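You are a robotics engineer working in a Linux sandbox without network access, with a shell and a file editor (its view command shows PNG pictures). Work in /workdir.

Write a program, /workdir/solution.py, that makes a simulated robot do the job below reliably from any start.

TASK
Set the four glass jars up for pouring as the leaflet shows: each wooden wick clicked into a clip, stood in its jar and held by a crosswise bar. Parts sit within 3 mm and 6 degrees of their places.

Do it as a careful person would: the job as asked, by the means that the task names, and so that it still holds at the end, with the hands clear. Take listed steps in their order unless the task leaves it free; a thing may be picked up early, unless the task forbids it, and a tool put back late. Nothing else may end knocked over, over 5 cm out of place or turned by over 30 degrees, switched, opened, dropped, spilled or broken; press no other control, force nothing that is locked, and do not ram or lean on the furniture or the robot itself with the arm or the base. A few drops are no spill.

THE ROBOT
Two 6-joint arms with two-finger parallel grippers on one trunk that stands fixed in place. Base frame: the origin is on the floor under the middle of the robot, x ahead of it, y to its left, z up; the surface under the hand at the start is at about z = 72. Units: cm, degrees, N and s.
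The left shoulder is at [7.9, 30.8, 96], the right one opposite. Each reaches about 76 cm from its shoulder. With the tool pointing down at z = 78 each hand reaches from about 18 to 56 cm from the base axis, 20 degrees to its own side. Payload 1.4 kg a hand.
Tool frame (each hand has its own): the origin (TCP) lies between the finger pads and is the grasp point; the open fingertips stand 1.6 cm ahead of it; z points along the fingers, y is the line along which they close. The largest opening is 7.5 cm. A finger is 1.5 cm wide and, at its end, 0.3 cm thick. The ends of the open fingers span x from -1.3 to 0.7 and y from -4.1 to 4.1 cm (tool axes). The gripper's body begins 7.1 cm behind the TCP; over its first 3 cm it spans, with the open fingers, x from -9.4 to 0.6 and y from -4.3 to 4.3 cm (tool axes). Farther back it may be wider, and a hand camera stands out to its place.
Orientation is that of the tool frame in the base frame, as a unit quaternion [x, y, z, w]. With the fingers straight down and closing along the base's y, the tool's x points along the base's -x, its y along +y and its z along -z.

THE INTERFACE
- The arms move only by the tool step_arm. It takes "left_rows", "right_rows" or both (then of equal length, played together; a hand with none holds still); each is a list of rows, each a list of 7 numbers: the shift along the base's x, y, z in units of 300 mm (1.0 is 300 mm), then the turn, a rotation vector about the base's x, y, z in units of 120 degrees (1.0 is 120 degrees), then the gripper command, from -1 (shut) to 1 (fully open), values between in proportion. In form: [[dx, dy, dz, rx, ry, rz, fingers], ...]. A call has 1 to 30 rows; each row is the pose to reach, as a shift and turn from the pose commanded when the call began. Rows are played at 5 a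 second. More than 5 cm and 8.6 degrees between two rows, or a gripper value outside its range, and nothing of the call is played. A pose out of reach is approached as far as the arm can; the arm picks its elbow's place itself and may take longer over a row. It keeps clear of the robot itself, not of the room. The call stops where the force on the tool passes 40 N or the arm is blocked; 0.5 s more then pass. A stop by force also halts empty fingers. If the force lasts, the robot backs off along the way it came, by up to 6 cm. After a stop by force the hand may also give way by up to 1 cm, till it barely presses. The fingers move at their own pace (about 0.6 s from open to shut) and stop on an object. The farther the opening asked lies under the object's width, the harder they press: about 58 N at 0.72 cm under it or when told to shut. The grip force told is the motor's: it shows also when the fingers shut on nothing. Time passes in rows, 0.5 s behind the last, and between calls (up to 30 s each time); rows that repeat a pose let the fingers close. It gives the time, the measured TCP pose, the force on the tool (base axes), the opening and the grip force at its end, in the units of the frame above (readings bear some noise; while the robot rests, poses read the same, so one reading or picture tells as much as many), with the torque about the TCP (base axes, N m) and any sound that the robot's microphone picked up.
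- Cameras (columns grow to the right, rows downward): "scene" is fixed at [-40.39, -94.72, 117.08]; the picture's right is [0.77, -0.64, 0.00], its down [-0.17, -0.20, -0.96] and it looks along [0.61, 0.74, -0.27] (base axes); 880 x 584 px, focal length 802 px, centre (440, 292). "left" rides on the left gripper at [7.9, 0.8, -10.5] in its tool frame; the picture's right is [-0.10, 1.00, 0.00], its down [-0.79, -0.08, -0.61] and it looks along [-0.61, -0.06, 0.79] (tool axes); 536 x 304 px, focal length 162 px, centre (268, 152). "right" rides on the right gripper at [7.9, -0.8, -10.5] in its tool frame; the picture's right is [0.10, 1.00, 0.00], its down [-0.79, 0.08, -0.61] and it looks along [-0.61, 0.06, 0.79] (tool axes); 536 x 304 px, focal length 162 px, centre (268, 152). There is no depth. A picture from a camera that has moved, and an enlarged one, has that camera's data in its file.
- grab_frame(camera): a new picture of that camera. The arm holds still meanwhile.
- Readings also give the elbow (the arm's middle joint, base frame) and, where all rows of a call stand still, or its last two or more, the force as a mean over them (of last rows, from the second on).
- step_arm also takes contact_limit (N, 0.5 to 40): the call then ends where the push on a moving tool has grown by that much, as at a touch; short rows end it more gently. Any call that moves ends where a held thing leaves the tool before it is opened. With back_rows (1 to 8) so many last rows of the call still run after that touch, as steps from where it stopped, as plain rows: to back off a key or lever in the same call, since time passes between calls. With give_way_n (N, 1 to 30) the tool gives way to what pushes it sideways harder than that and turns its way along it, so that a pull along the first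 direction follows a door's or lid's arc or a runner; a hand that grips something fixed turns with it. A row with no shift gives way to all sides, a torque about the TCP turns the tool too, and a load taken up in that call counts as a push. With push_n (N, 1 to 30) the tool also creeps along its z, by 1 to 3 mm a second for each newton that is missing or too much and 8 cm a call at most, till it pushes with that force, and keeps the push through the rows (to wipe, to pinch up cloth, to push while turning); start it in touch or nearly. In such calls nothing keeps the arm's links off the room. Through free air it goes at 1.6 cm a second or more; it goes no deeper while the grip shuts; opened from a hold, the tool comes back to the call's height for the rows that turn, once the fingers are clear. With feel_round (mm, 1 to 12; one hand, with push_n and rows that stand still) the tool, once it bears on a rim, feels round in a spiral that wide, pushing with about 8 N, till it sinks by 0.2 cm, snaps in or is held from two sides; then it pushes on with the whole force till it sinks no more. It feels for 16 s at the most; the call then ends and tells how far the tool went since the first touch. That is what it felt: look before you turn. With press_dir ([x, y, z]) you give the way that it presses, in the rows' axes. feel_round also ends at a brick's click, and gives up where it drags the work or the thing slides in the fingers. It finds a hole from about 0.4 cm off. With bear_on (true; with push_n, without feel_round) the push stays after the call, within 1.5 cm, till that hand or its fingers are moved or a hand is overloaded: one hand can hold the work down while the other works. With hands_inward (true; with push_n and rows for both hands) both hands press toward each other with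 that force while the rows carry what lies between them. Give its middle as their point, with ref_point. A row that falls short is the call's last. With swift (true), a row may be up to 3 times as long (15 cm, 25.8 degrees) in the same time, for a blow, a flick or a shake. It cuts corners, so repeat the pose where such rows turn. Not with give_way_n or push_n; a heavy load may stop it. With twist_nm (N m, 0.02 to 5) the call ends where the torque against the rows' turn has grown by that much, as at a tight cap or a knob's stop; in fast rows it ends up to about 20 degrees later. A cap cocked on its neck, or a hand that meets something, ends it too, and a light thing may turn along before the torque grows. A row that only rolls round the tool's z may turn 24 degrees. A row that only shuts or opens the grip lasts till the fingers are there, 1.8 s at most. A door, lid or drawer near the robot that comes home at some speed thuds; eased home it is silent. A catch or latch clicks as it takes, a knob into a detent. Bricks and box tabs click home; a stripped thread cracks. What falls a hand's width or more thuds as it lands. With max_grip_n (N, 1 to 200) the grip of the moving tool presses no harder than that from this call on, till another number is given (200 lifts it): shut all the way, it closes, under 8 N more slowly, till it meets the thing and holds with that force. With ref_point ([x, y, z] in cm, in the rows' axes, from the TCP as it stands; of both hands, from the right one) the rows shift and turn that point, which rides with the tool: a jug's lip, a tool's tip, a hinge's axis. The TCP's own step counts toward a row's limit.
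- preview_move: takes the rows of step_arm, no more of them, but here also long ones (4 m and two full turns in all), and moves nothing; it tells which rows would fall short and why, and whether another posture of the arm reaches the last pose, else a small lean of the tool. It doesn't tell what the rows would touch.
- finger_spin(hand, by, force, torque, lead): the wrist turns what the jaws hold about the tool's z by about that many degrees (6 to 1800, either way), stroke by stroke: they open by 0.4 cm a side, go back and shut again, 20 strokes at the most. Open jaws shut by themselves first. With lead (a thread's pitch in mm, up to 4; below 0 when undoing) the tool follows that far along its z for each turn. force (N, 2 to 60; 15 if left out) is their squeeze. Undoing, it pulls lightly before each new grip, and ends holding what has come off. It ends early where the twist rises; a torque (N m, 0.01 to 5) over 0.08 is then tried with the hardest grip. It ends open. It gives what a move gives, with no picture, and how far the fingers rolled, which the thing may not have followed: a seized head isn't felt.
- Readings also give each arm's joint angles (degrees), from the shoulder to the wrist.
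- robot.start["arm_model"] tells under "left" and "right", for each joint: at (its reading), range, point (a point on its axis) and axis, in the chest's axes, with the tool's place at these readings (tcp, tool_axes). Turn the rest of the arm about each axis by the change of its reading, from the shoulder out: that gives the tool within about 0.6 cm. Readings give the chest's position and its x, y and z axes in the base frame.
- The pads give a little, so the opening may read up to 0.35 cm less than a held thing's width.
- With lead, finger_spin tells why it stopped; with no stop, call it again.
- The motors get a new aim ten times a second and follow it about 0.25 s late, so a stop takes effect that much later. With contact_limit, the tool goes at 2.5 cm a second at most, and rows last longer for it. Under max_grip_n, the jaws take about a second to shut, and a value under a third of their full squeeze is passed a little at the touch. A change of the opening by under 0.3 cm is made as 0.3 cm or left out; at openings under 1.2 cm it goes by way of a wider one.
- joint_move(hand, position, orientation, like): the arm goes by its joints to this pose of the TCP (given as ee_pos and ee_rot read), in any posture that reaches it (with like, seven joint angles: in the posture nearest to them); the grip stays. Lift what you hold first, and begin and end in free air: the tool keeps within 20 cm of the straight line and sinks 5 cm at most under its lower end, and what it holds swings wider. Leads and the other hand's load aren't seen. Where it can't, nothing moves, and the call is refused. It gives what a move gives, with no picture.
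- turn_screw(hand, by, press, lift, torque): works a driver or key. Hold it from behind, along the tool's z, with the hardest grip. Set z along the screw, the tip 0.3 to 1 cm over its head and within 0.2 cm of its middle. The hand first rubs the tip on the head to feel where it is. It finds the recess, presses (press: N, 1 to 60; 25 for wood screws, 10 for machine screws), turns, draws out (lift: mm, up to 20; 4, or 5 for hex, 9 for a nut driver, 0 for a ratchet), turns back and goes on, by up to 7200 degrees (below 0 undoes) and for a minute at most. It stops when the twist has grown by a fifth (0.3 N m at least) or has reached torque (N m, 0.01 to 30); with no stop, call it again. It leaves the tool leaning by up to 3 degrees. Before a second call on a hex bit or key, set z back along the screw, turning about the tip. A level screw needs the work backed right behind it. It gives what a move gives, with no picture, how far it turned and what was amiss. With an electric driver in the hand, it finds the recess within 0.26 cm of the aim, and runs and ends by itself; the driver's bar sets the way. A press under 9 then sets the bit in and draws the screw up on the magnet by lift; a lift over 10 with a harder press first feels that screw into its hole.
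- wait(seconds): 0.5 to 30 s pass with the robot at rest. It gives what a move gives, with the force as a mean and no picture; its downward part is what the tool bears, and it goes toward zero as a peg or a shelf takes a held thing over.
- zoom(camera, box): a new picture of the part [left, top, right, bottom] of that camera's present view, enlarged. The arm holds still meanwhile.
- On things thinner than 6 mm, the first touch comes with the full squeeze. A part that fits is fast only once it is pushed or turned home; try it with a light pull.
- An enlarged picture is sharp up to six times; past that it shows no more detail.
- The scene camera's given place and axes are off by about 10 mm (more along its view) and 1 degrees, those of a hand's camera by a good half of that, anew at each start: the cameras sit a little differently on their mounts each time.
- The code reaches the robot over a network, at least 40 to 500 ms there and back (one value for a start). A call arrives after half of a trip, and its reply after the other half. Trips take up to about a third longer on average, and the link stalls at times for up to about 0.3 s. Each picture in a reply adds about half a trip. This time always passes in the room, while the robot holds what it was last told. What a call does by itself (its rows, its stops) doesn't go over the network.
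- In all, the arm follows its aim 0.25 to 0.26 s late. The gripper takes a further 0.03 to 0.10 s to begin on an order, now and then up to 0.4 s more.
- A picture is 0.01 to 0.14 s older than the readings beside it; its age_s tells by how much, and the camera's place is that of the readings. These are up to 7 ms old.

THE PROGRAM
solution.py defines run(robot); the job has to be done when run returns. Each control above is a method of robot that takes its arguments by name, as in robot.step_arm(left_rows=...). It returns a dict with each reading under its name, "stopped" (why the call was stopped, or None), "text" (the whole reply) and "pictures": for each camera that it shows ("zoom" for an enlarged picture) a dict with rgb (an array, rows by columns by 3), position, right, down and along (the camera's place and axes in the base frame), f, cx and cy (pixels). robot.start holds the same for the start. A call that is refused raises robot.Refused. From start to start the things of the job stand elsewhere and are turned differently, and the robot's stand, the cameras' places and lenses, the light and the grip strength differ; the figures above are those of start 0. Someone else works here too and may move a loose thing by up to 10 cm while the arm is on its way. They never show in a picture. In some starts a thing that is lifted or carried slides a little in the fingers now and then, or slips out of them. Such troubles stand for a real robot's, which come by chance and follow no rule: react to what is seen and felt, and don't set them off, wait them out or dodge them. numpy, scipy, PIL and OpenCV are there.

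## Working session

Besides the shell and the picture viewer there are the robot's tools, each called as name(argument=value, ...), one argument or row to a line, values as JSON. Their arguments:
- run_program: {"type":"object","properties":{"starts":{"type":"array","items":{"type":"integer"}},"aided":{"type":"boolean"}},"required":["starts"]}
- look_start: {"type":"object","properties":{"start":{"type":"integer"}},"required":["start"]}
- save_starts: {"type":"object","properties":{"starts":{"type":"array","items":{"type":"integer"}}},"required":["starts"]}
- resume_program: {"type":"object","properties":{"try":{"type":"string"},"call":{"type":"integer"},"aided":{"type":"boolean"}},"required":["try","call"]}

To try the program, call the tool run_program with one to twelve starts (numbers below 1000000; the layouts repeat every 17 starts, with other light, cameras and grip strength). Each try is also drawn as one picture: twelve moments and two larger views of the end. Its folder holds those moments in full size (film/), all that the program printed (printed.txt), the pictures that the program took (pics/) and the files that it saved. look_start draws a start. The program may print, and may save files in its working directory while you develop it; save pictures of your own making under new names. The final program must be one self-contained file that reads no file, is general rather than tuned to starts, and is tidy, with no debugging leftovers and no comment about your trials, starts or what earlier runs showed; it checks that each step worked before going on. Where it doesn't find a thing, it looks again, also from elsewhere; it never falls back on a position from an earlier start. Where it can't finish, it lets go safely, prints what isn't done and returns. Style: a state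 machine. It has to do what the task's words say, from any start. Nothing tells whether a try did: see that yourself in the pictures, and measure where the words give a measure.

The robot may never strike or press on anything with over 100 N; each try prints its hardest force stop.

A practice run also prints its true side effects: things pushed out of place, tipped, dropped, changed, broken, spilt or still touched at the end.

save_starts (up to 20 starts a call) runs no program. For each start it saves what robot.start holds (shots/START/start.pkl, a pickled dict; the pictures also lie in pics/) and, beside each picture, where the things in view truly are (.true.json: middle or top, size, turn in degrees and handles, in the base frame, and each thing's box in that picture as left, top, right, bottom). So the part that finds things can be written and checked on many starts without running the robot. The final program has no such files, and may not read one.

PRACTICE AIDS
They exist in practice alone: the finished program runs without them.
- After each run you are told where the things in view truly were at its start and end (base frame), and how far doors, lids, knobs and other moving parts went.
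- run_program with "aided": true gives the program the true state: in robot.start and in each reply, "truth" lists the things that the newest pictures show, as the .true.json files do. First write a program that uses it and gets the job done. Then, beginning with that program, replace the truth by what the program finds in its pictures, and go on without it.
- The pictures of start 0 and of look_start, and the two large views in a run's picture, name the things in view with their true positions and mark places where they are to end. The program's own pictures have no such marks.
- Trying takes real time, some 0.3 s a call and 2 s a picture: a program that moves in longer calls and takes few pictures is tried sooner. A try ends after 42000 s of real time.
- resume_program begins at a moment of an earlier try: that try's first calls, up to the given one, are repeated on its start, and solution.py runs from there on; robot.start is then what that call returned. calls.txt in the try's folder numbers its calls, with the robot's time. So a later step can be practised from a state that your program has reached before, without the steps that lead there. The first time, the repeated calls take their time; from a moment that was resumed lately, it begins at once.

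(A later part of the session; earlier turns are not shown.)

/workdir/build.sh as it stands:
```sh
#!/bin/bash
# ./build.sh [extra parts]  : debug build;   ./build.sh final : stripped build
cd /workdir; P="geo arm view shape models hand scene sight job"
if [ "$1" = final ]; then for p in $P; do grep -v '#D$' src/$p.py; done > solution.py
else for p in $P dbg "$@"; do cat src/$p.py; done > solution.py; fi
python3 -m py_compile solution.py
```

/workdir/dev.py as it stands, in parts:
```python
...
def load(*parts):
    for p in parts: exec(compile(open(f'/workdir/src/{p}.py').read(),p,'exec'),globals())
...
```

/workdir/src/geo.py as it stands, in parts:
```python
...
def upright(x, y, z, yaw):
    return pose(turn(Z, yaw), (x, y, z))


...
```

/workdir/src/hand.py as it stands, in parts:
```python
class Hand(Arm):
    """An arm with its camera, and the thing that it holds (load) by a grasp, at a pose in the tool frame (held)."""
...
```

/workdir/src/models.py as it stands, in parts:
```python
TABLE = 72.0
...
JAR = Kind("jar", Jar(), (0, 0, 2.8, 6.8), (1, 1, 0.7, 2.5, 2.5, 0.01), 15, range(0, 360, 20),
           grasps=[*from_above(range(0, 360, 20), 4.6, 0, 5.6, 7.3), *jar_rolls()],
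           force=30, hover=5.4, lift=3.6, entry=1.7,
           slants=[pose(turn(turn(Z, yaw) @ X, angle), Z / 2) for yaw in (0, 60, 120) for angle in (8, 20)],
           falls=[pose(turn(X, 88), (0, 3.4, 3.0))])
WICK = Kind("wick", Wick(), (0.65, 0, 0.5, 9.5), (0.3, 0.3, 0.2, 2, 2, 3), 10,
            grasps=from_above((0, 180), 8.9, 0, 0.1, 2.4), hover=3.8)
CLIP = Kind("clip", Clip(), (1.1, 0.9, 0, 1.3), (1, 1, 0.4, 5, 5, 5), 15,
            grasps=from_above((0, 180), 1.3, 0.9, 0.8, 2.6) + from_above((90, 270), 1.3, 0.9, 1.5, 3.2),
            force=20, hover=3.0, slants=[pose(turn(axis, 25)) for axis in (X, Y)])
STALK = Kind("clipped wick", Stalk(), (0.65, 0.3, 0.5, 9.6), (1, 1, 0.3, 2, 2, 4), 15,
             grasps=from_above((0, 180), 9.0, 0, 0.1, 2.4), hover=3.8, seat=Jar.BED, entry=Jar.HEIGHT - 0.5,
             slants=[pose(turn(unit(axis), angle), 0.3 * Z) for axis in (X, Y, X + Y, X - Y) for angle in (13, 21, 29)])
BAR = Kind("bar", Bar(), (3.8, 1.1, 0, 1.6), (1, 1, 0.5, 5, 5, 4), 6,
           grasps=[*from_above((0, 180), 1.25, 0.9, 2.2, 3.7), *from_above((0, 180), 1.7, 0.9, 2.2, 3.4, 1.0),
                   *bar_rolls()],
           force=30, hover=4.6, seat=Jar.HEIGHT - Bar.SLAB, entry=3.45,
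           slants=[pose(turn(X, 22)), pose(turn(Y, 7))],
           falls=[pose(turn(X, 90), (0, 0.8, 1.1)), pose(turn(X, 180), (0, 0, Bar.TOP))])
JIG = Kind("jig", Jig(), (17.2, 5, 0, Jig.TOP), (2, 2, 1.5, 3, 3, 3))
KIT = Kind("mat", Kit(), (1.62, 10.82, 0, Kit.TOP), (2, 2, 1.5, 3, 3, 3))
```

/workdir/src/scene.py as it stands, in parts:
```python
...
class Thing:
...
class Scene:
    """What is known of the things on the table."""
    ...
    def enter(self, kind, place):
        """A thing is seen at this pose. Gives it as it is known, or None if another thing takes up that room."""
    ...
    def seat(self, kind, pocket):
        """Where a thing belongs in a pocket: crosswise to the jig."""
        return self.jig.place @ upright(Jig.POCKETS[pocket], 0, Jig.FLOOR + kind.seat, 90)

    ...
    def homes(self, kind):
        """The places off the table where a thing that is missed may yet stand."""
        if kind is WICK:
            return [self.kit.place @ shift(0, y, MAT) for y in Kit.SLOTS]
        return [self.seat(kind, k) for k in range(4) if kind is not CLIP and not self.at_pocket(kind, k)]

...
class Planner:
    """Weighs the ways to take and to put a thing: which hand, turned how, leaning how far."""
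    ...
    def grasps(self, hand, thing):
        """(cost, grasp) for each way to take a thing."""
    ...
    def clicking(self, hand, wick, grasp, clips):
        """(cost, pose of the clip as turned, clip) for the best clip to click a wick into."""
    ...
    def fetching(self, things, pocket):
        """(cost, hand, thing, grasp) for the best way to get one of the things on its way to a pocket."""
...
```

run_program(
  starts=[136,140,141,142,143,144,145,146,147,148,149,150],
)

```text
start 136: the program ran to its end; ended at 829 s after 696 calls; force stops 0; side effects: none; picture: runs/043_start136/film.png
truly, at the start (base frame, cm): pouring jig middle [44.3, 13.1, 73.4], turned -95.0 degrees; glass jar middle [36.9, 48.6, 75.8], turned -90.0 degrees; wick clip middle [43.0, -11.4, 73.4], turned 0.0 degrees; centring bar middle [27.7, -6.7, 72.8], turned 89.0 degrees; glass jar middle [36.9, 39.4, 75.8], turned -90.0 degrees; wick clip middle [43.0, -16.8, 73.4], turned 0.0 degrees; centring bar middle [34.7, -16.8, 73.6], turned 0.0 degrees; glass jar middle [46.1, 39.4, 75.8], turned -90.0 degrees; wick clip middle [43.0, -22.2, 73.4], turned 0.0 degrees; centring bar middle [34.7, -22.2, 73.6], turned 0.0 degrees; glass jar middle [46.1, 48.6, 75.8], turned -90.0 degrees; wick clip middle [43.0, -27.6, 73.4], turned 0.0 degrees; centring bar middle [35.4, -29.8, 73.6], turned 36.0 degrees; wooden wick middle [49.0, -16.9, 77.5], turned 0.0 degrees; wooden wick middle [49.0, -22.1, 77.5], turned 0.0 degrees; wooden wick middle [49.0, -27.7, 77.5], turned 0.0 degrees
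truly, at the end (base frame, cm): pouring jig middle [44.3, 13.1, 73.4], turned -95.0 degrees; glass jar middle [45.3, 25.3, 76.4], turned -175.0 degrees; wick clip middle [45.4, 25.4, 74.1], turned -6.0 degrees; centring bar middle [45.4, 25.4, 79.9], turned 174.0 degrees; glass jar middle [44.7, 17.2, 76.4], turned 145.0 degrees; wick clip middle [44.7, 17.2, 74.1], turned -5.0 degrees; centring bar middle [44.6, 17.1, 79.9], turned -6.0 degrees; glass jar middle [43.3, 0.8, 76.4], turned -135.0 degrees; wick clip middle [43.9, 9.0, 74.1], turned -4.0 degrees; centring bar middle [44.0, 9.0, 79.9], turned -4.0 degrees; glass jar middle [43.9, 9.1, 76.4], turned -135.0 degrees; wick clip middle [43.3, 0.8, 74.1], turned -5.0 degrees; centring bar middle [43.3, 0.9, 79.9], turned -4.0 degrees; wooden wick middle [45.4, 25.4, 78.4], turned -6.0 degrees; wooden wick middle [44.7, 17.2, 78.4], turned -5.0 degrees; wooden wick middle [43.9, 9.0, 78.4], turned -4.0 degrees
all four jars are set up

start 140: the program ran to its end; ended at 1006 s after 694 calls; force stops 0; side effects: none; picture: runs/043_start140/film.png
truly, at the start (base frame, cm): pouring jig middle [45.7, 9.1, 73.4], turned -96.0 degrees; glass jar middle [43.1, 42.9, 75.8], turned 101.0 degrees; wick clip middle [48.8, -14.5, 73.4], turned 108.0 degrees; centring bar middle [34.4, -13.7, 73.2], turned -16.0 degrees; glass jar middle [41.9, 34.4, 75.8], turned -90.0 degrees; wick clip middle [46.7, -20.9, 73.4], turned -3.0 degrees; centring bar middle [38.5, -20.4, 73.6], turned -3.0 degrees; glass jar middle [51.1, 34.4, 75.8], turned -90.0 degrees; wick clip middle [46.4, -26.3, 73.4], turned -3.0 degrees; centring bar middle [38.1, -25.8, 73.6], turned -3.0 degrees; glass jar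 middle [51.1, 43.6, 75.8], turned -90.0 degrees; wick clip middle [47.0, -32.7, 73.4], turned 31.0 degrees; centring bar middle [40.4, -34.6, 73.2], turned 138.0 degrees; wooden wick middle [53.1, -15.7, 77.5], turned -3.0 degrees; wooden wick middle [52.7, -21.3, 77.5], turned -3.0 degrees; wooden wick middle [52.4, -26.5, 77.5], turned -3.0 degrees
truly, at the end (base frame, cm): pouring jig middle [45.7, 9.1, 73.4], turned -96.0 degrees; glass jar middle [46.2, 13.2, 76.4], turned 114.0 degrees; wick clip middle [45.4, 5.0, 74.1], turned -7.0 degrees; centring bar middle [47.1, 21.2, 79.9], turned -6.0 degrees; glass jar middle [45.2, 4.9, 76.4], turned -117.0 degrees; wick clip middle [47.1, 21.3, 74.1], turned -6.0 degrees; centring bar middle [46.2, 13.1, 79.9], turned 173.0 degrees; glass jar middle [44.3, -3.2, 76.4], turned -136.0 degrees; wick clip middle [46.3, 13.1, 74.1], turned -9.0 degrees; centring bar middle [44.4, -3.2, 79.9], turned -5.0 degrees; glass jar middle [47.1, 21.3, 76.4], turned -136.0 degrees; wick clip middle [44.3, -3.2, 74.1], turned -5.0 degrees; centring bar middle [45.3, 5.0, 79.9], turned 174.0 degrees; wooden wick middle [47.1, 21.3, 78.4], turned -6.0 degrees; wooden wick middle [46.3, 13.1, 78.4], turned -8.0 degrees; wooden wick middle [45.4, 5.0, 78.4], turned -7.0 degrees
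all four jars are set up

start 141: the program ran to its end; ended at 837 s after 696 calls; force stops 0; side effects: none; picture: runs/043_start141/film.png
truly, at the start (base frame, cm): pouring jig middle [48.7, 27.9, 73.4], turned -90.0 degrees; glass jar middle [41.9, 63.6, 75.8], turned -90.0 degrees; wick clip middle [46.2, 5.0, 73.4], turned 153.0 degrees; centring bar middle [39.7, 3.6, 73.6], turned 0.0 degrees; glass jar middle [43.0, 55.1, 75.8], turned 52.0 degrees; wick clip middle [50.3, -0.8, 73.4], turned 110.0 degrees; centring bar middle [39.7, -1.8, 73.6], turned 0.0 degrees; glass jar middle [51.1, 54.4, 75.8], turned -90.0 degrees; wick clip middle [47.4, -8.6, 73.4], turned 136.0 degrees; centring bar middle [39.7, -7.2, 73.6], turned 0.0 degrees; glass jar middle [51.1, 63.6, 75.8], turned -90.0 degrees; wick clip middle [50.7, -17.9, 72.6], turned -78.0 degrees; centring bar middle [35.3, -15.1, 73.2], turned 179.0 degrees; wooden wick middle [54.0, 3.7, 77.5], turned 0.0 degrees; wooden wick middle [54.0, -1.9, 77.5], turned 0.0 degrees; wooden wick middle [54.0, -7.1, 77.5], turned 0.0 degrees
truly, at the end (base frame, cm): pouring jig middle [48.7, 27.9, 73.4], turned -90.0 degrees; glass jar middle [48.6, 32.0, 76.4], turned -90.0 degrees; wick clip middle [48.6, 40.2, 74.1], turned -180.0 degrees; centring bar middle [48.5, 40.2, 79.9], turned 0.0 degrees; glass jar middle [48.7, 23.8, 76.4], turned -28.0 degrees; wick clip middle [48.7, 32.0, 74.1], turned 180.0 degrees; centring bar middle [48.6, 32.0, 79.9], turned 0.0 degrees; glass jar middle [48.7, 15.5, 76.4], turned -130.0 degrees; wick clip middle [48.7, 23.8, 74.1], turned 180.0 degrees; centring bar middle [48.7, 23.8, 79.9], turned 0.0 degrees; glass jar middle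 [48.6, 40.2, 76.4], turned -129.0 degrees; wick clip middle [48.8, 15.6, 74.1], turned -180.0 degrees; centring bar middle [48.8, 15.6, 79.9], turned 179.0 degrees; wooden wick middle [48.6, 40.2, 78.4], turned 0.0 degrees; wooden wick middle [48.7, 32.0, 78.4], turned 0.0 degrees; wooden wick middle [48.7, 23.8, 78.4], turned 0.0 degrees
all four jars are set up

start 142: the program ran to its end; ended at 930 s after 700 calls; force stops 0; side effects: none; picture: runs/043_start142/film.png
truly, at the start (base frame, cm): pouring jig middle [43.5, 24.9, 73.4], turned -61.0 degrees; glass jar middle [41.9, 58.6, 75.8], turned -90.0 degrees; wick clip middle [46.4, 0.6, 73.4], turned 160.0 degrees; centring bar middle [39.7, -1.4, 73.6], turned 0.0 degrees; glass jar middle [41.9, 49.4, 75.8], turned -90.0 degrees; wick clip middle [46.4, -8.4, 73.4], turned -135.0 degrees; centring bar middle [39.7, -6.8, 73.6], turned 0.0 degrees; glass jar middle [51.1, 49.4, 75.8], turned -90.0 degrees; wick clip middle [48.0, -12.2, 73.4], turned 0.0 degrees; centring bar middle [39.7, -12.2, 73.6], turned 0.0 degrees; glass jar middle [51.1, 58.6, 75.8], turned -90.0 degrees; wick clip middle [44.1, -24.3, 72.6], turned 71.0 degrees; centring bar middle [36.4, -19.6, 73.2], turned -22.0 degrees; wooden wick middle [54.0, -1.3, 77.5], turned 0.0 degrees; wooden wick middle [54.0, -6.9, 77.5], turned 0.0 degrees; wooden wick middle [54.0, -12.1, 77.5], turned 0.0 degrees
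truly, at the end (base frame, cm): pouring jig middle [43.5, 24.9, 73.4], turned -61.0 degrees; glass jar middle [41.5, 28.5, 76.4], turned -142.0 degrees; wick clip middle [37.6, 35.7, 74.1], turned -151.0 degrees; centring bar middle [37.6, 35.6, 79.9], turned 29.0 degrees; glass jar middle [45.4, 21.3, 76.4], turned -122.0 degrees; wick clip middle [41.6, 28.5, 74.1], turned 29.0 degrees; centring bar middle [41.5, 28.3, 79.9], turned 29.0 degrees; glass jar middle [49.4, 14.1, 76.4], turned -101.0 degrees; wick clip middle [45.5, 21.3, 74.1], turned -151.0 degrees; centring bar middle [45.4, 21.2, 79.9], turned 29.0 degrees; glass jar middle [37.5, 35.6, 76.4], turned 178.0 degrees; wick clip middle [49.4, 14.1, 74.1], turned -151.0 degrees; centring bar middle [49.4, 14.0, 79.9], turned 29.0 degrees; wooden wick middle [37.6, 35.7, 78.4], turned 29.0 degrees; wooden wick middle [41.6, 28.5, 78.4], turned -151.0 degrees; wooden wick middle [45.5, 21.3, 78.4], turned -151.0 degrees
all four jars are set up

start 143: the program ran to its end; ended at 900 s after 722 calls; force stops 0; side effects: none; picture: runs/043_start143/film.png
truly, at the start (base frame, cm): pouring jig middle [49.4, 11.1, 73.4], turned -90.0 degrees; glass jar middle [41.9, 48.6, 75.8], turned -90.0 degrees; wick clip middle [48.0, -11.4, 73.4], turned 0.0 degrees; centring bar middle [39.1, -9.4, 73.2], turned -86.0 degrees; glass jar middle [43.3, 41.1, 75.8], turned 106.0 degrees; wick clip middle [48.0, -16.8, 73.4], turned 0.0 degrees; centring bar middle [39.7, -16.8, 73.6], turned 0.0 degrees; glass jar middle [51.1, 39.4, 75.8], turned -90.0 degrees; wick clip middle [48.0, -22.2, 73.4], turned 0.0 degrees; centring bar middle [36.8, -24.0, 73.2], turned -5.0 degrees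; glass jar middle [51.1, 48.6, 75.8], turned -90.0 degrees; wick clip middle [49.7, -32.3, 72.6], turned -81.0 degrees; centring bar middle [34.9, -31.3, 73.2], turned -145.0 degrees; wooden wick middle [54.0, -11.3, 77.5], turned 0.0 degrees; wooden wick middle [54.0, -16.9, 77.5], turned 0.0 degrees; wooden wick middle [54.0, -22.1, 77.5], turned 0.0 degrees
truly, at the end (base frame, cm): pouring jig middle [49.4, 11.1, 73.4], turned -90.0 degrees; glass jar middle [49.4, 23.4, 76.4], turned -90.0 degrees; wick clip middle [49.4, 23.5, 74.1], turned -1.0 degrees; centring bar middle [49.4, 23.4, 79.9], turned -1.0 degrees; glass jar middle [49.4, 7.0, 76.4], turned 46.0 degrees; wick clip middle [49.3, 15.3, 74.1], turned 0.0 degrees; centring bar middle [49.4, 15.3, 79.9], turned 0.0 degrees; glass jar middle [49.5, -1.1, 76.4], turned -130.0 degrees; wick clip middle [49.5, 7.1, 74.1], turned 180.0 degrees; centring bar middle [49.5, 7.1, 79.9], turned 0.0 degrees; glass jar middle [49.4, 15.3, 76.4], turned -131.0 degrees; wick clip middle [49.5, -1.1, 74.1], turned 0.0 degrees; centring bar middle [49.5, -1.1, 79.9], turned -180.0 degrees; wooden wick middle [49.4, 23.5, 78.4], turned -1.0 degrees; wooden wick middle [49.3, 15.3, 78.4], turned 0.0 degrees; wooden wick middle [49.5, 7.1, 78.4], turned 180.0 degrees
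all four jars are set up

start 144: the program ran to its end; ended at 948 s after 786 calls; force stops 1, the hardest at 40 N; side effects: none; picture: runs/043_start144/film.png
truly, at the start (base frame, cm): pouring jig middle [46.3, 14.7, 73.4], turned -82.0 degrees; glass jar middle [41.6, 48.5, 75.8], turned -88.0 degrees; wick clip middle [48.0, -9.4, 73.4], turned 17.0 degrees; centring bar middle [34.2, -11.3, 73.2], turned 21.0 degrees; glass jar middle [41.9, 39.3, 75.8], turned -88.0 degrees; wick clip middle [46.0, -15.4, 73.4], turned -89.0 degrees; centring bar middle [39.7, -16.8, 73.6], turned 0.0 degrees; glass jar middle [51.1, 39.6, 75.8], turned -88.0 degrees; wick clip middle [48.0, -22.2, 73.4], turned 0.0 degrees; centring bar middle [39.7, -22.2, 73.6], turned 0.0 degrees; glass jar middle [49.2, 47.4, 75.8], turned 75.0 degrees; wick clip middle [38.2, -34.6, 72.6], turned -44.0 degrees; centring bar middle [39.7, -27.6, 73.6], turned 0.0 degrees; wooden wick middle [54.0, -11.3, 77.5], turned 0.0 degrees; wooden wick middle [54.0, -16.9, 77.5], turned 0.0 degrees; wooden wick middle [54.0, -22.1, 77.5], turned 0.0 degrees
truly, at the end (base frame, cm): pouring jig middle [46.3, 14.7, 73.4], turned -82.0 degrees; glass jar middle [44.6, 26.8, 76.4], turned -100.0 degrees; wick clip middle [44.6, 26.8, 74.1], turned 8.0 degrees; centring bar middle [47.9, 2.5, 79.9], turned 9.0 degrees; glass jar middle [47.9, 2.5, 76.4], turned 179.0 degrees; wick clip middle [46.8, 10.7, 74.2], turned -173.0 degrees; centring bar middle [44.7, 26.8, 79.9], turned -173.0 degrees; glass jar middle [46.8, 10.6, 76.4], turned 159.0 degrees; wick clip middle [45.8, 18.8, 74.1], turned 7.0 degrees; centring bar middle [45.7, 18.9, 79.9], turned -173.0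 degrees; glass jar middle [45.7, 18.7, 76.4], turned 82.0 degrees; wick clip middle [47.8, 2.4, 74.2], turned 6.0 degrees; centring bar middle [46.8, 10.5, 79.9], turned -174.0 degrees; wooden wick middle [44.6, 26.8, 78.4], turned 7.0 degrees; wooden wick middle [45.8, 18.8, 78.4], turned 7.0 degrees; wooden wick middle [46.8, 10.6, 78.4], turned 7.0 degrees
the right arm stopped in row 8 (right hand): the force on the tool passed its limit at 40 N (the readings are from after the stop); the commanded pose is now the measured one
all four jars are set up

start 145: the program ran to its end; ended at 1106 s after 741 calls; force stops 0; side effects: none; picture: runs/043_start145/film.png
truly, at the start (base frame, cm): pouring jig middle [39.9, 16.9, 73.4], turned -98.0 degrees; glass jar middle [36.9, 53.6, 75.8], turned -90.0 degrees; wick clip middle [43.0, -6.4, 73.4], turned 0.0 degrees; centring bar middle [34.7, -6.4, 73.6], turned 0.0 degrees; glass jar middle [36.9, 44.4, 75.8], turned -90.0 degrees; wick clip middle [44.2, -12.9, 73.4], turned -48.0 degrees; centring bar middle [31.0, -12.5, 73.2], turned 4.0 degrees; glass jar middle [46.1, 44.4, 75.8], turned -90.0 degrees; wick clip middle [43.0, -17.2, 73.4], turned 0.0 degrees; centring bar middle [34.7, -17.2, 73.6], turned 0.0 degrees; glass jar middle [46.1, 53.6, 75.8], turned -90.0 degrees; wick clip middle [36.6, -28.6, 72.6], turned -12.0 degrees; centring bar middle [28.1, -26.4, 72.8], turned -84.0 degrees; wooden wick middle [49.0, -6.3, 77.5], turned 0.0 degrees; wooden wick middle [49.0, -11.9, 77.5], turned 0.0 degrees; wooden wick middle [49.0, -17.1, 77.5], turned 0.0 degrees
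truly, at the end (base frame, cm): pouring jig middle [39.9, 16.9, 73.4], turned -98.0 degrees; glass jar middle [40.5, 20.9, 76.4], turned -119.0 degrees; wick clip middle [40.5, 20.9, 74.1], turned -9.0 degrees; centring bar middle [41.7, 28.9, 79.9], turned -8.0 degrees; glass jar middle [39.3, 12.9, 76.4], turned -138.0 degrees; wick clip middle [41.8, 29.0, 74.1], turned -8.0 degrees; centring bar middle [40.5, 20.8, 79.9], turned -10.0 degrees; glass jar middle [38.2, 4.8, 76.4], turned -118.0 degrees; wick clip middle [39.4, 12.7, 74.1], turned -8.0 degrees; centring bar middle [39.3, 12.7, 79.9], turned -8.0 degrees; glass jar middle [41.7, 29.0, 76.4], turned -58.0 degrees; wick clip middle [38.1, 4.7, 74.1], turned -8.0 degrees; centring bar middle [38.1, 4.7, 79.9], turned -9.0 degrees; wooden wick middle [41.8, 29.0, 78.4], turned -8.0 degrees; wooden wick middle [40.5, 20.9, 78.4], turned -9.0 degrees; wooden wick middle [39.4, 12.7, 78.4], turned -8.0 degrees
all four jars are set up

start 146: the program ran to its end; ended at 893 s after 744 calls; force stops 0; side effects: none; picture: runs/043_start146/film.png
truly, at the start (base frame, cm): pouring jig middle [47.1, 8.1, 73.4], turned -89.0 degrees; glass jar middle [41.9, 43.6, 75.8], turned -90.0 degrees; wick clip middle [48.0, -16.4, 73.4], turned 0.0 degrees; centring bar middle [33.6, -13.0, 72.9], turned -118.0 degrees; glass jar middle [41.9, 34.4, 75.8], turned -90.0 degrees; wick clip middle [48.0, -21.8, 73.4], turned 0.0 degrees; centring bar middle [39.7, -21.8, 73.6], turned 0.0 degrees; glass jar middle [51.1, 34.4, 75.8], turned -90.0 degrees; wick clip middle [50.4, -28.2, 73.4], turned 146.0 degrees; centring bar middle [39.7, -27.2, 73.6], turned 0.0 degrees; glass jar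 middle [51.1, 43.6, 75.8], turned -90.0 degrees; wick clip middle [49.0, -36.6, 73.1], turned 82.0 degrees; centring bar middle [38.9, -37.9, 73.2], turned -165.0 degrees; wooden wick middle [54.0, -16.3, 77.5], turned 0.0 degrees; wooden wick middle [54.0, -21.9, 77.5], turned 0.0 degrees; wooden wick middle [54.0, -27.1, 77.5], turned 0.0 degrees
truly, at the end (base frame, cm): pouring jig middle [47.1, 8.1, 73.4], turned -89.0 degrees; glass jar middle [46.9, 20.4, 76.4], turned -69.0 degrees; wick clip middle [47.1, 20.3, 74.1], turned 2.0 degrees; centring bar middle [47.0, 20.3, 79.9], turned 0.0 degrees; glass jar middle [47.2, 4.0, 76.4], turned -109.0 degrees; wick clip middle [47.1, 12.2, 74.1], turned 1.0 degrees; centring bar middle [47.0, 12.2, 79.9], turned -179.0 degrees; glass jar middle [47.2, -4.3, 76.4], turned -130.0 degrees; wick clip middle [47.2, 4.0, 74.1], turned -179.0 degrees; centring bar middle [39.7, -27.2, 73.6], turned 0.0 degrees; glass jar middle [47.0, 12.2, 76.4], turned -89.0 degrees; wick clip middle [44.9, -17.4, 73.4], turned 150.0 degrees; centring bar middle [47.1, 4.0, 79.9], turned -179.0 degrees; wooden wick middle [47.1, 20.3, 78.4], turned 1.0 degrees; wooden wick middle [47.1, 12.2, 78.4], turned 1.0 degrees; wooden wick middle [47.2, 4.0, 78.4], turned 1.0 degrees
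not done: clipped wick at pocket 4, bar at pocket 4

start 147: the program ran to its end; ended at 961 s after 796 calls; force stops 0; side effects: none; picture: runs/043_start147/film.png
truly, at the start (base frame, cm): pouring jig middle [41.3, 17.0, 73.4], turned -83.0 degrees; glass jar middle [36.9, 53.6, 75.8], turned -90.0 degrees; wick clip middle [42.9, -5.3, 73.4], turned 51.0 degrees; centring bar middle [32.9, -6.5, 73.6], turned 1.0 degrees; glass jar middle [36.9, 44.4, 75.8], turned -90.0 degrees; wick clip middle [41.3, -11.7, 73.4], turned 1.0 degrees; centring bar middle [33.0, -11.9, 73.6], turned 1.0 degrees; glass jar middle [46.1, 44.4, 75.8], turned -90.0 degrees; wick clip middle [41.4, -17.1, 73.4], turned 1.0 degrees; centring bar middle [33.1, -17.3, 73.6], turned 1.0 degrees; glass jar middle [46.1, 53.6, 75.8], turned -90.0 degrees; wick clip middle [41.7, -20.6, 73.4], turned 87.0 degrees; centring bar middle [33.4, -26.8, 73.2], turned -162.0 degrees; wooden wick middle [47.2, -6.0, 77.5], turned 1.0 degrees; wooden wick middle [47.3, -11.6, 77.5], turned 1.0 degrees; wooden wick middle [47.4, -16.8, 77.5], turned 1.0 degrees
truly, at the end (base frame, cm): pouring jig middle [41.3, 17.0, 73.4], turned -83.0 degrees; glass jar middle [40.8, 21.0, 76.4], turned -106.0 degrees; wick clip middle [39.9, 29.2, 74.1], turned 7.0 degrees; centring bar middle [39.8, 29.1, 79.9], turned 8.0 degrees; glass jar middle [41.9, 12.9, 76.4], turned -122.0 degrees; wick clip middle [40.9, 20.9, 74.1], turned 7.0 degrees; centring bar middle [40.9, 21.0, 79.9], turned 7.0 degrees; glass jar middle [42.8, 4.8, 76.4], turned -123.0 degrees; wick clip middle [42.9, 4.9, 74.1], turned 6.0 degrees; centring bar middle [41.9, 12.9, 79.9], turned 8.0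 degrees; glass jar middle [39.8, 29.2, 76.4], turned -128.0 degrees; wick clip middle [41.8, 12.9, 74.1], turned 8.0 degrees; centring bar middle [42.9, 4.9, 79.9], turned -173.0 degrees; wooden wick middle [39.9, 29.2, 78.4], turned 7.0 degrees; wooden wick middle [40.9, 20.9, 78.4], turned 7.0 degrees; wooden wick middle [41.8, 12.9, 78.4], turned 8.0 degrees
the bar does not go down to its place
all four jars are set up

start 148: the program ran to its end; ended at 707 s after 612 calls; force stops 0; side effects: none; picture: runs/043_start148/film.png
truly, at the start (base frame, cm): pouring jig middle [40.2, 26.2, 73.4], turned 74.0 degrees; glass jar middle [36.9, 63.6, 75.8], turned -90.0 degrees; wick clip middle [43.0, 3.6, 73.4], turned 0.0 degrees; centring bar middle [27.9, 5.8, 72.8], turned 86.0 degrees; glass jar middle [36.9, 54.4, 75.8], turned -90.0 degrees; wick clip middle [43.0, -1.8, 73.4], turned 0.0 degrees; centring bar middle [34.7, -1.8, 73.6], turned 0.0 degrees; glass jar middle [46.1, 54.4, 75.8], turned -90.0 degrees; wick clip middle [45.4, -5.1, 73.4], turned 95.0 degrees; centring bar middle [34.7, -7.2, 73.6], turned 0.0 degrees; glass jar middle [46.1, 63.6, 75.8], turned -90.0 degrees; wick clip middle [46.3, -19.5, 72.6], turned -172.0 degrees; centring bar middle [39.3, -14.3, 73.2], turned -108.0 degrees; wooden wick middle [49.0, 3.7, 77.5], turned 0.0 degrees; wooden wick middle [49.0, -1.9, 77.5], turned 0.0 degrees; wooden wick middle [49.0, -7.1, 77.5], turned 0.0 degrees
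truly, at the end (base frame, cm): pouring jig middle [40.2, 26.2, 73.4], turned 74.0 degrees; glass jar middle [41.3, 30.1, 76.4], turned -65.0 degrees; wick clip middle [43.5, 38.1, 74.1], turned -16.0 degrees; centring bar middle [39.1, 22.1, 79.9], turned 164.0 degrees; glass jar middle [36.8, 14.3, 76.4], turned -126.0 degrees; wick clip middle [41.3, 30.1, 74.1], turned -16.0 degrees; centring bar middle [43.5, 38.1, 79.9], turned -14.0 degrees; glass jar middle [39.1, 22.2, 76.4], turned -65.0 degrees; wick clip middle [39.2, 22.2, 74.1], turned 164.0 degrees; centring bar middle [41.3, 30.1, 79.9], turned -16.0 degrees; glass jar middle [43.5, 38.0, 76.4], turned -105.0 degrees; wick clip middle [36.9, 14.3, 74.1], turned -17.0 degrees; centring bar middle [36.9, 14.4, 79.9], turned -16.0 degrees; wooden wick middle [43.5, 38.1, 78.4], turned -16.0 degrees; wooden wick middle [41.3, 30.1, 78.4], turned -16.0 degrees; wooden wick middle [39.2, 22.2, 78.4], turned -16.0 degrees
all four jars are set up

start 149: the program ran to its end; ended at 1222 s after 905 calls; force stops 0; side effects: none; picture: runs/043_start149/film.png
truly, at the start (base frame, cm): pouring jig middle [49.6, 7.6, 73.4], turned -104.0 degrees; glass jar middle [46.9, 43.6, 75.8], turned -90.0 degrees; wick clip middle [51.6, -16.6, 73.4], turned 0.0 degrees; centring bar middle [43.3, -16.6, 73.6], turned 0.0 degrees; glass jar middle [46.9, 34.4, 75.8], turned -90.0 degrees; wick clip middle [51.6, -22.0, 73.4], turned 0.0 degrees; centring bar middle [43.3, -22.0, 73.6], turned 0.0 degrees; glass jar middle [56.1, 34.4, 75.8], turned -90.0 degrees; wick clip middle [51.6, -27.4, 73.4], turned 0.0 degrees; centring bar middle [43.3, -27.4, 73.6], turned 0.0 degrees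; glass jar middle [56.1, 43.6, 75.8], turned -90.0 degrees; wick clip middle [51.6, -32.8, 73.4], turned 0.0 degrees; centring bar middle [46.9, -34.3, 73.2], turned -76.0 degrees; wooden wick middle [57.6, -16.5, 77.5], turned 0.0 degrees; wooden wick middle [57.6, -22.1, 77.5], turned 0.0 degrees; wooden wick middle [57.6, -27.3, 77.5], turned 0.0 degrees
truly, at the end (base frame, cm): pouring jig middle [49.6, 7.6, 73.4], turned -104.0 degrees; glass jar middle [50.6, 11.6, 76.4], turned -145.0 degrees; wick clip middle [52.8, 19.6, 74.1], turned -15.0 degrees; centring bar middle [46.5, -4.2, 79.9], turned -15.0 degrees; glass jar middle [46.6, -4.2, 76.4], turned -80.0 degrees; wick clip middle [50.7, 11.6, 74.1], turned -15.0 degrees; centring bar middle [52.7, 19.6, 79.9], turned 165.0 degrees; glass jar middle [48.6, 3.7, 76.4], turned -105.0 degrees; wick clip middle [48.5, 3.7, 74.1], turned -14.0 degrees; centring bar middle [50.6, 11.7, 79.9], turned 165.0 degrees; glass jar middle [52.6, 19.6, 76.4], turned -125.0 degrees; wick clip middle [46.6, -4.2, 74.1], turned -14.0 degrees; centring bar middle [48.6, 3.7, 79.9], turned -13.0 degrees; wooden wick middle [52.8, 19.6, 78.4], turned -15.0 degrees; wooden wick middle [50.7, 11.6, 78.4], turned -15.0 degrees; wooden wick middle [48.5, 3.7, 78.4], turned -14.0 degrees
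the clipped wick does not go down to its place
the clipped wick does not go down to its place
the clipped wick does not come down on the table
all four jars are set up

start 150: the program ran to its end; ended at 862 s after 732 calls; force stops 0; side effects: none; picture: runs/043_start150/film.png
truly, at the start (base frame, cm): pouring jig middle [48.7, 9.4, 73.4], turned -97.0 degrees; glass jar middle [46.9, 43.6, 75.8], turned -90.0 degrees; wick clip middle [52.8, -14.3, 73.4], turned 28.0 degrees; centring bar middle [40.9, -16.6, 73.2], turned -177.0 degrees; glass jar middle [46.9, 34.4, 75.8], turned -90.0 degrees; wick clip middle [51.7, -23.0, 73.4], turned 106.0 degrees; centring bar middle [44.7, -21.8, 73.6], turned 0.0 degrees; glass jar middle [56.1, 34.4, 75.8], turned -90.0 degrees; wick clip middle [53.0, -27.2, 73.4], turned 0.0 degrees; centring bar middle [44.7, -27.2, 73.6], turned 0.0 degrees; glass jar middle [56.1, 43.6, 75.8], turned -90.0 degrees; wick clip middle [45.7, -38.1, 72.6], turned 153.0 degrees; centring bar middle [42.9, -33.2, 73.6], turned 0.0 degrees; wooden wick middle [59.0, -16.3, 77.5], turned 0.0 degrees; wooden wick middle [59.0, -21.9, 77.5], turned 0.0 degrees; wooden wick middle [59.0, -27.1, 77.5], turned 0.0 degrees
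truly, at the end (base frame, cm): pouring jig middle [48.7, 9.4, 73.4], turned -97.0 degrees; glass jar middle [49.2, 13.5, 76.4], turned -137.0 degrees; wick clip middle [50.2, 21.7, 74.2], turned -9.0 degrees; centring bar middle [47.2, -2.8, 79.9], turned 173.0 degrees; glass jar middle [47.2, -2.8, 76.4], turned -137.0 degrees; wick clip middle [48.2, 5.4, 74.1], turned 173.0 degrees; centring bar middle [50.1, 21.8, 79.9], turned 174.0 degrees; glass jar middle [48.2, 5.3, 76.4], turned -157.0 degrees; wick clip middle [49.2, 13.4, 74.1], turned -7.0 degrees; centring bar middle [49.2, 13.5, 79.9], turned 173.0 degrees; wick clip middle [47.2, -2.8, 74.1], turned 173.0 degrees; centring bar middle [48.2, 5.4, 79.9], turned -7.0 degrees; wooden wick middle [50.2, 21.7, 78.4], turned -9.0 degrees; wooden wick middle [49.2, 13.4, 78.4], turned -7.0 degrees; wooden wick middle [48.2, 5.4, 78.4], turned -7.0 degrees; wooden wick middle [47.2, -2.8, 78.4], turned -7.0 degrees
all four jars are set up
```

```bash
cd /workdir; cp solution.py old/final_043.py; ls runs/043_start146/pics | wc -l; grep -n -i "stop\|force" runs/043_start144/calls.txt | head -3; awk '{print $4}' runs/043_start146/calls.txt | uniq -c | awk '{printf "%s%s ", $1, substr($2,1,1)}' | tail -c 900; python -c "
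import cv2
im=cv2.imread('runs/043_start146/film.png'); print(im.shape)"
```

```text
808
1z 1s 2z 4s 1z 4s 1z 2s 4z 1s 4z 1s 1z 1s 1z 1s 2z 1s 1z 1s 1z 6s 3z 1s 2z 1s 1z 1s 2z 3s 1z 2s 2z 1s 1z 3s 1z 2s 3z 1s 2z 1s 1z 1s 1z 2s 1z 1s 2z 4s 2z 2s 1z 1s 1z 1s 2z 4s 1z 1s 1z 2s 4z 1s 4z 1s 1z 1s 2z 4s 1z 1s 1z 6s 3z 1s 2z 1s 1z 2s 1z 1s 2z 1s 1z 1s 2z 3s 1z 2s 2z 1s 1z 2s 3z 1s 2z 1s 1z 1s 1z 2s 1z 1s 2z 1s 1z 2s 1z 1s 2z 4s 2z 2s 1z 1s 1z 1s 2z 1s 1z 2s 1z 2s 4z 1s 4z 1s 1z 1s 1z 1s 2z 4s 1z 1s 1z 7s 3z 1s 2z 1s 1z 1s 1z 4s 1z 4s 1z 1s 2z 1s 1z 4s 1z 1s 2z 4s 2z 1s 6z 1s 6z 2s 6z 2s 6z 1s 6z 2s 6z 2s 6z 1s 6z 2s 6z 2s 6z 1s 6z 2s 6z 2s 6z 1s 6z 2s 6z 2s 6z 1s 2z 1s 1z 1s 1z 2s 1z 2s 1z 1s 2z 1s 1z 1s 2z 3s 1z 3s 2z 1s 1z 2s 1z 2s 1z 1s 2z 1s 2z 1s 1z 2s 1z 1s 1z 1s 1z 4s 3z 2s 2z 1s 1z 3s 1z 2s 1z 1s 2z 1s 1z 1s 2z 3s 1z 2s 2z 1s 1z 1s 1z 2s 1z 1s 2z 1s 2z 1s 1z 2s 1z 1s 1z 1s 1z 4s 3z 2s 2z 1s 1z 1s 1z 2s 1z 1s 2z 1s 2z 1s 1z 1s 1z 2s 1z 1s 1z 1s 1z 4s 3z 2s 3z 1s 3z 2s 3z 1s (1000, 1280, 3)
```

View /workdir/runs/043_start146/film.png

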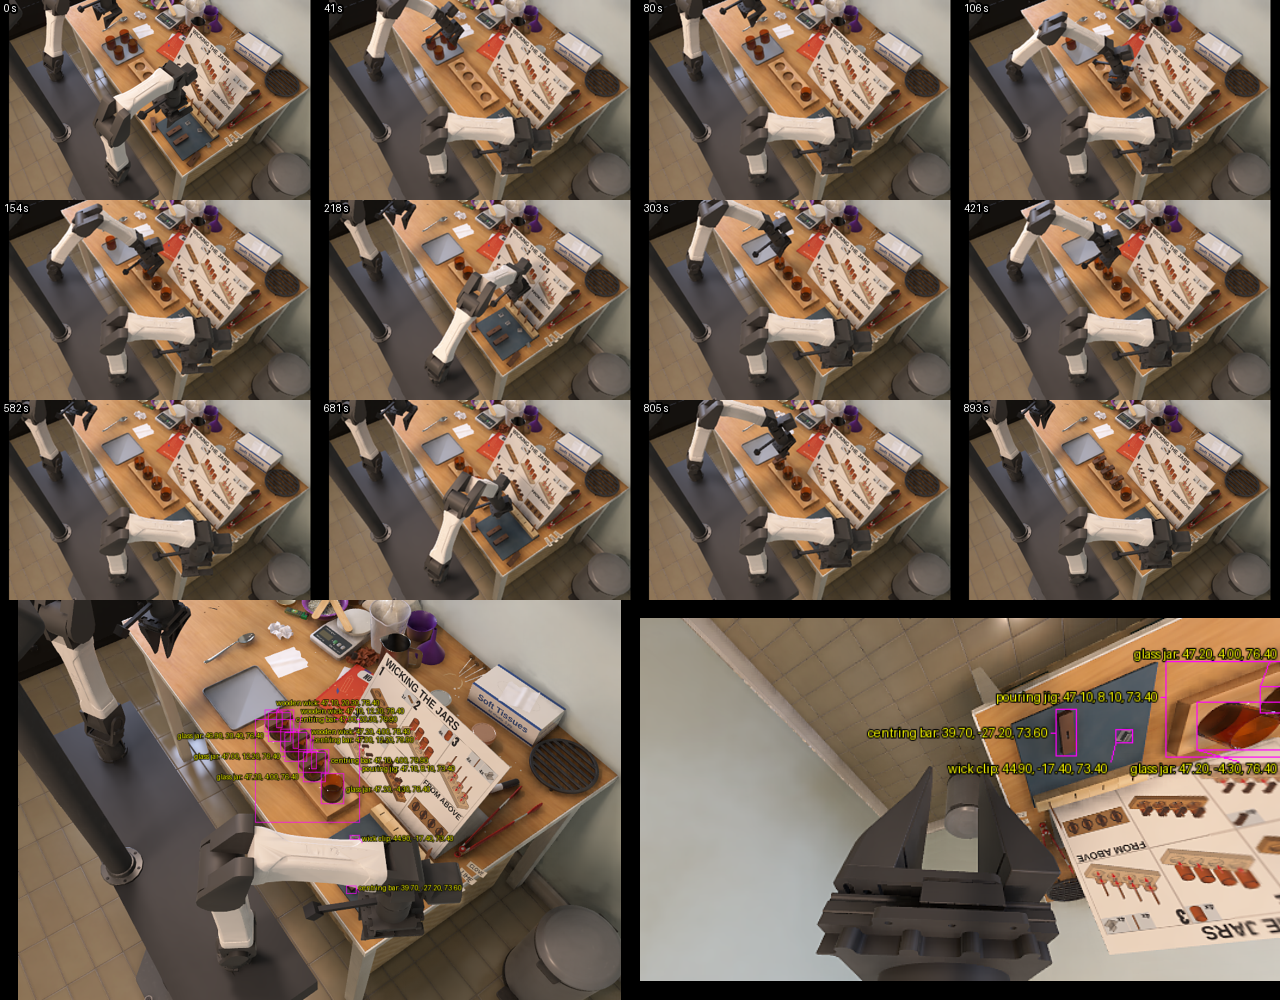

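```bash
cd /workdir && ./build.sh
```

```text
(no output)
```

run_program(
  starts=[146,144,149],
)

```text
start 146: the program ran to its end; ended at 1045 s after 880 calls; force stops 0; side effects: none; picture: runs/044_start146/film.png
truly, at the start (base frame, cm): pouring jig middle [47.1, 8.1, 73.4], turned -89.0 degrees; glass jar middle [41.9, 43.6, 75.8], turned -90.0 degrees; wick clip middle [48.0, -16.4, 73.4], turned 0.0 degrees; centring bar middle [33.6, -13.0, 72.9], turned -118.0 degrees; glass jar middle [41.9, 34.4, 75.8], turned -90.0 degrees; wick clip middle [48.0, -21.8, 73.4], turned 0.0 degrees; centring bar middle [39.7, -21.8, 73.6], turned 0.0 degrees; glass jar middle [51.1, 34.4, 75.8], turned -90.0 degrees; wick clip middle [50.4, -28.2, 73.4], turned 146.0 degrees; centring bar middle [39.7, -27.2, 73.6], turned 0.0 degrees; glass jar middle [51.1, 43.6, 75.8], turned -90.0 degrees; wick clip middle [49.0, -36.6, 73.1], turned 82.0 degrees; centring bar middle [38.9, -37.9, 73.2], turned -165.0 degrees; wooden wick middle [54.0, -16.3, 77.5], turned 0.0 degrees; wooden wick middle [54.0, -21.9, 77.5], turned 0.0 degrees; wooden wick middle [54.0, -27.1, 77.5], turned 0.0 degrees
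truly, at the end (base frame, cm): pouring jig middle [47.1, 8.1, 73.4], turned -89.0 degrees; glass jar middle [47.0, 20.3, 76.4], turned -69.0 degrees; wick clip middle [47.0, 20.4, 74.2], turned -180.0 degrees; centring bar middle [47.0, 20.5, 79.9], turned 1.0 degrees; glass jar middle [47.1, 4.0, 76.4], turned -110.0 degrees; wick clip middle [47.1, 12.1, 74.1], turned -180.0 degrees; centring bar middle [47.1, 12.2, 79.9], turned -180.0 degrees; glass jar middle [47.3, -4.2, 76.4], turned -130.0 degrees; wick clip middle [47.3, 4.0, 74.1], turned -179.0 degrees; centring bar middle [47.3, -4.0, 79.9], turned 2.0 degrees; glass jar middle [47.1, 12.2, 76.4], turned -89.0 degrees; wick clip middle [47.4, -4.0, 74.1], turned -179.0 degrees; centring bar middle [47.2, 4.0, 79.9], turned -179.0 degrees; wooden wick middle [47.0, 20.4, 78.4], turned -179.0 degrees; wooden wick middle [47.1, 12.1, 78.4], turned -179.0 degrees; wooden wick middle [47.3, 4.0, 78.4], turned 1.0 degrees
the clipped wick does not come down on the table
all four jars are set up

start 144: the program ran to its end; ended at 951 s after 783 calls; force stops 0; side effects: none; picture: runs/044_start144/film.png
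truly, at the start (base frame, cm): pouring jig middle [46.3, 14.7, 73.4], turned -82.0 degrees; glass jar middle [41.6, 48.5, 75.8], turned -88.0 degrees; wick clip middle [48.0, -9.4, 73.4], turned 17.0 degrees; centring bar middle [34.2, -11.3, 73.2], turned 21.0 degrees; glass jar middle [41.9, 39.3, 75.8], turned -88.0 degrees; wick clip middle [46.0, -15.4, 73.4], turned -89.0 degrees; centring bar middle [39.7, -16.8, 73.6], turned 0.0 degrees; glass jar middle [51.1, 39.6, 75.8], turned -88.0 degrees; wick clip middle [48.0, -22.2, 73.4], turned 0.0 degrees; centring bar middle [39.7, -22.2, 73.6], turned 0.0 degrees; glass jar middle [49.2, 47.4, 75.8], turned 75.0 degrees; wick clip middle [38.2, -34.6, 72.6], turned -44.0 degrees; centring bar middle [39.7, -27.6, 73.6], turned 0.0 degrees; wooden wick middle [54.0, -11.3, 77.5], turned 0.0 degrees; wooden wick middle [54.0, -16.9, 77.5], turned 0.0 degrees; wooden wick middle [54.0, -22.1, 77.5], turned 0.0 degrees
truly, at the end (base frame, cm): pouring jig middle [46.3, 14.7, 73.4], turned -82.0 degrees; glass jar middle [44.7, 26.8, 76.4], turned -81.0 degrees; wick clip middle [44.6, 26.8, 74.1], turned 6.0 degrees; centring bar middle [47.8, 2.5, 79.9], turned 8.0 degrees; glass jar middle [47.9, 2.5, 76.4], turned 179.0 degrees; wick clip middle [46.8, 10.6, 74.1], turned -172.0 degrees; centring bar middle [44.7, 26.8, 79.9], turned -174.0 degrees; glass jar middle [46.8, 10.5, 76.4], turned 159.0 degrees; wick clip middle [45.7, 18.8, 74.2], turned 7.0 degrees; centring bar middle [45.8, 18.7, 79.9], turned -172.0 degrees; glass jar middle [45.8, 18.8, 76.4], turned 42.0 degrees; wick clip middle [47.9, 2.5, 74.1], turned 7.0 degrees; centring bar middle [46.7, 10.5, 79.9], turned -172.0 degrees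; wooden wick middle [44.6, 26.8, 78.4], turned 6.0 degrees; wooden wick middle [45.7, 18.8, 78.4], turned 7.0 degrees; wooden wick middle [46.8, 10.6, 78.4], turned 8.0 degrees
all four jars are set up

start 149: the program ran to its end; ended at 1129 s after 825 calls; force stops 0; side effects: none; picture: runs/044_start149/film.png
truly, at the start (base frame, cm): pouring jig middle [49.6, 7.6, 73.4], turned -104.0 degrees; glass jar middle [46.9, 43.6, 75.8], turned -90.0 degrees; wick clip middle [51.6, -16.6, 73.4], turned 0.0 degrees; centring bar middle [43.3, -16.6, 73.6], turned 0.0 degrees; glass jar middle [46.9, 34.4, 75.8], turned -90.0 degrees; wick clip middle [51.6, -22.0, 73.4], turned 0.0 degrees; centring bar middle [43.3, -22.0, 73.6], turned 0.0 degrees; glass jar middle [56.1, 34.4, 75.8], turned -90.0 degrees; wick clip middle [51.6, -27.4, 73.4], turned 0.0 degrees; centring bar middle [43.3, -27.4, 73.6], turned 0.0 degrees; glass jar middle [56.1, 43.6, 75.8], turned -90.0 degrees; wick clip middle [51.6, -32.8, 73.4], turned 0.0 degrees; centring bar middle [46.9, -34.3, 73.2], turned -76.0 degrees; wooden wick middle [57.6, -16.5, 77.5], turned 0.0 degrees; wooden wick middle [57.6, -22.1, 77.5], turned 0.0 degrees; wooden wick middle [57.6, -27.3, 77.5], turned 0.0 degrees
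truly, at the end (base frame, cm): pouring jig middle [49.6, 7.6, 73.4], turned -104.0 degrees; glass jar middle [48.6, 3.6, 76.4], turned -85.0 degrees; wick clip middle [52.8, 19.5, 74.1], turned -15.0 degrees; centring bar middle [46.5, -4.3, 79.9], turned -15.0 degrees; glass jar middle [52.8, 19.6, 76.4], turned -166.0 degrees; wick clip middle [50.6, 11.6, 74.1], turned -15.0 degrees; centring bar middle [52.7, 19.5, 79.9], turned 164.0 degrees; glass jar middle [46.6, -4.2, 76.4], turned -125.0 degrees; wick clip middle [48.5, 3.7, 74.1], turned -14.0 degrees; centring bar middle [50.7, 11.6, 79.9], turned 164.0 degrees; glass jar middle [50.6, 11.6, 76.4], turned -125.0 degrees; wick clip middle [46.6, -4.3, 74.1], turned -14.0 degrees; centring bar middle [48.6, 3.6, 79.9], turned -14.0 degrees; wooden wick middle [52.8, 19.5, 78.4], turned -14.0 degrees; wooden wick middle [50.6, 11.6, 78.4], turned -15.0 degrees; wooden wick middle [48.5, 3.7, 78.4], turned -14.0 degrees
the left arm stopped in row 13 (left hand): the held thing left the tool; the commanded pose is now the measured one
the right hand does not come to its place
all four jars are set up
```

```bash
cd /workdir && cat > t146.py <<'E'
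from dev import *
class R:
    start=pickle.load(open('shots/10/start.pkl','rb')); Refused=Exception
hands=[Hand(R,'left'),Hand(R,'right')]
sc=Scene(); sc.jig=Thing(JIG,upright(47.1,8.1,TABLE,-89)); sc.kit=Thing(KIT,upright(54,-24.5,TABLE,0))
for k in range(4): sc.things.append(Thing(JAR,sc.seat(JAR,k),k,True))
for k in range(3): sc.things.append(Thing(STALK,sc.seat(STALK,k),k,True))
for x,y,a in((33.6,-13,-118),(39.7,-21.8,0),(39.7,-27.2,0),(38.9,-37.9,-165)): sc.enter(BAR,upright(x,y,72.8,a))
clip=sc.enter(CLIP,upright(44.9,-17.4,72.8,150)); P=Planner(sc,hands)
for home in sc.homes(WICK):
    w=sc.enter(WICK,home); r=P.fetching([w],3); print(home[:2,3],r[0],[round(c,1) for c,g in P.grasps(hands[1],w)],[round(P.clicking(hands[1],w,g,[clip])[0],1) for c,g in P.grasps(hands[1],w)]); sc.things.remove(w)
print(P.fetching([clip],3)[:2])
E
python t146.py; grep "chosen\|== search\|relaying\|TROUBLE" runs/044_start146/dbg.txt | sed -n '8,40p' | cut -c1-150; ls runs/043_start146/pics | sed -n '300,304p'; sed -n "/def explore/,/def choose/p" src/job.py | tail -24
```

```text
[ 54.  -16.4] 2.3431407079767275 [0.0, 0.2, 0.7, np.float64(0.7)] [1.7, 1.7, 1.7, 1.7]
[ 54.  -21.8] 2.5397571115957223 [0.0, 0.2, np.float64(0.3), 0.7] [1.7, 1.7, 1.7, 1.7]
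[ 54.  -27.2] 2.7447575380842464 [0.0, np.float64(0.1), 0.2, 0.7] [1.7, 1.7, 1.7, 1.7]
[ 54.  -32.6] 2.9537324585046094 [0.0, np.float64(0.1), 0.2, 0.7] [1.7, 1.7, 1.7, 1.7]
(3.54683526719437, <dev.Hand object at 0x7ff3ec4ebc50>)
[74 c132] chosen 0 left jar [41.94 43.75 72.2   0.03 -0.48 -0.  ] lean 20.0
[85 c156] chosen 0 right wick [ 54.13 -16.31  72.8    0.     0.     0.2 ] lean 20.0
[107 c199] relaying 0.32
[113 c209] TROUBLE the clipped wick does not come down on the table
[117 c215] relaying 0.32
[123 c227] chosen 0 left clipped wick [34.81  3.92 72.    0.1   0.14 60.91] lean 20.0
[144 c275] chosen 1 right wick [ 54.15 -21.71  72.8    0.     0.     0.2 ] lean 20.0
[176 c339] relaying 0.33
[183 c353] chosen 1 left clipped wick [34.77  4.08 72.    0.13  0.17 60.41] lean 20.0
[205 c398] chosen 2 right wick [ 54.17 -27.11  72.8    0.     0.     0.2 ] lean 28.0
[243 c486] == search 575.5
[250 c493] == search 579.1
[257 c500] == search 583.5
[264 c508] == search 592.5
[271 c516] == search 601.8
[278 c523] == search 606.7
[285 c531] == search 615.4
[292 c539] == search 624.3
[299 c546] == search 628.4
[306 c554] == search 637.2
[313 c562] == search 646.2
[320 c569] == search 650.6
[327 c577] == search 660.1
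[334 c585] chosen 3 right clip [ 49.16 -36.22  72.65  21.54  -2.45 -98.31] lean 20.0
[340 c598] relaying 1.81
[346 c610] chosen 3 right wick [ 54.19 -32.51  72.8    0.     0.     0.2 ] lean 20.0
[392 c710] chosen 0 left bar [ 33.68 -12.91  72.    -0.1   -0.17  62.44] lean 20.0
[408 c743] chosen 1 right bar [ 39.81 -21.75  72.8    0.09   0.01   0.33] lean 12.0
[413 c754] relaying 0.37
[420 c768] chosen 1 left bar [34.27  3.72 72.    0.08  0.03 91.13] lean 20.0
[435 c798] chosen 2 right bar [ 39.01 -37.64  72.26  19.67   5.47  15.65] lean 28.0
[452 c832] chosen 3 right bar [  39.83  -27.16   72.8    -0.01   -0.   -179.86] lean 12.0
324_zoom.png
325_zoom.json
325_zoom.png
326_zoom.json
326_zoom.png
            calibrated, place = False, None
            for ahead, aside in ((0, 0), (5, -7), (-4, 6), (7, 5), (-4, -8)):
                hand.go(pose(tool_axes(), (33 + ahead, y + aside, TABLE + 28)), speed=24, opening=Arm.FULL)
                calibrated = calibrated or hand.calibrate()
                place = self.sight.discover(hand, kind, guess, (18, 22)) if calibrated else None
                if place is not None:
                    break
            else:
                print(f"the {kind.name} is not found")
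                return self.finish
            places.append(place)
        post = self.left.told[:3, 3]
        scene.jig, scene.kit = Thing(JIG, places[0]), Thing(KIT, places[1])
        scene.things += [Thing(WICK, place) for place in scene.homes(WICK)]
        centre = apply(scene.kit.place, Kit.MIDDLE)
        self.overlook(centre, hands=[self.right])
        self.anchor(scene.kit, 3)
        note('before', pz(scene.jig.place), pz(scene.kit.place))  #D
        self.sight.tie(self.right, self.left, post)
        note('after', pz(scene.jig.place), pz(scene.kit.place))  #D
        self.sight.scan(self.right, centre, (BAR, CLIP))
        return self.choose

    def choose(self):
```

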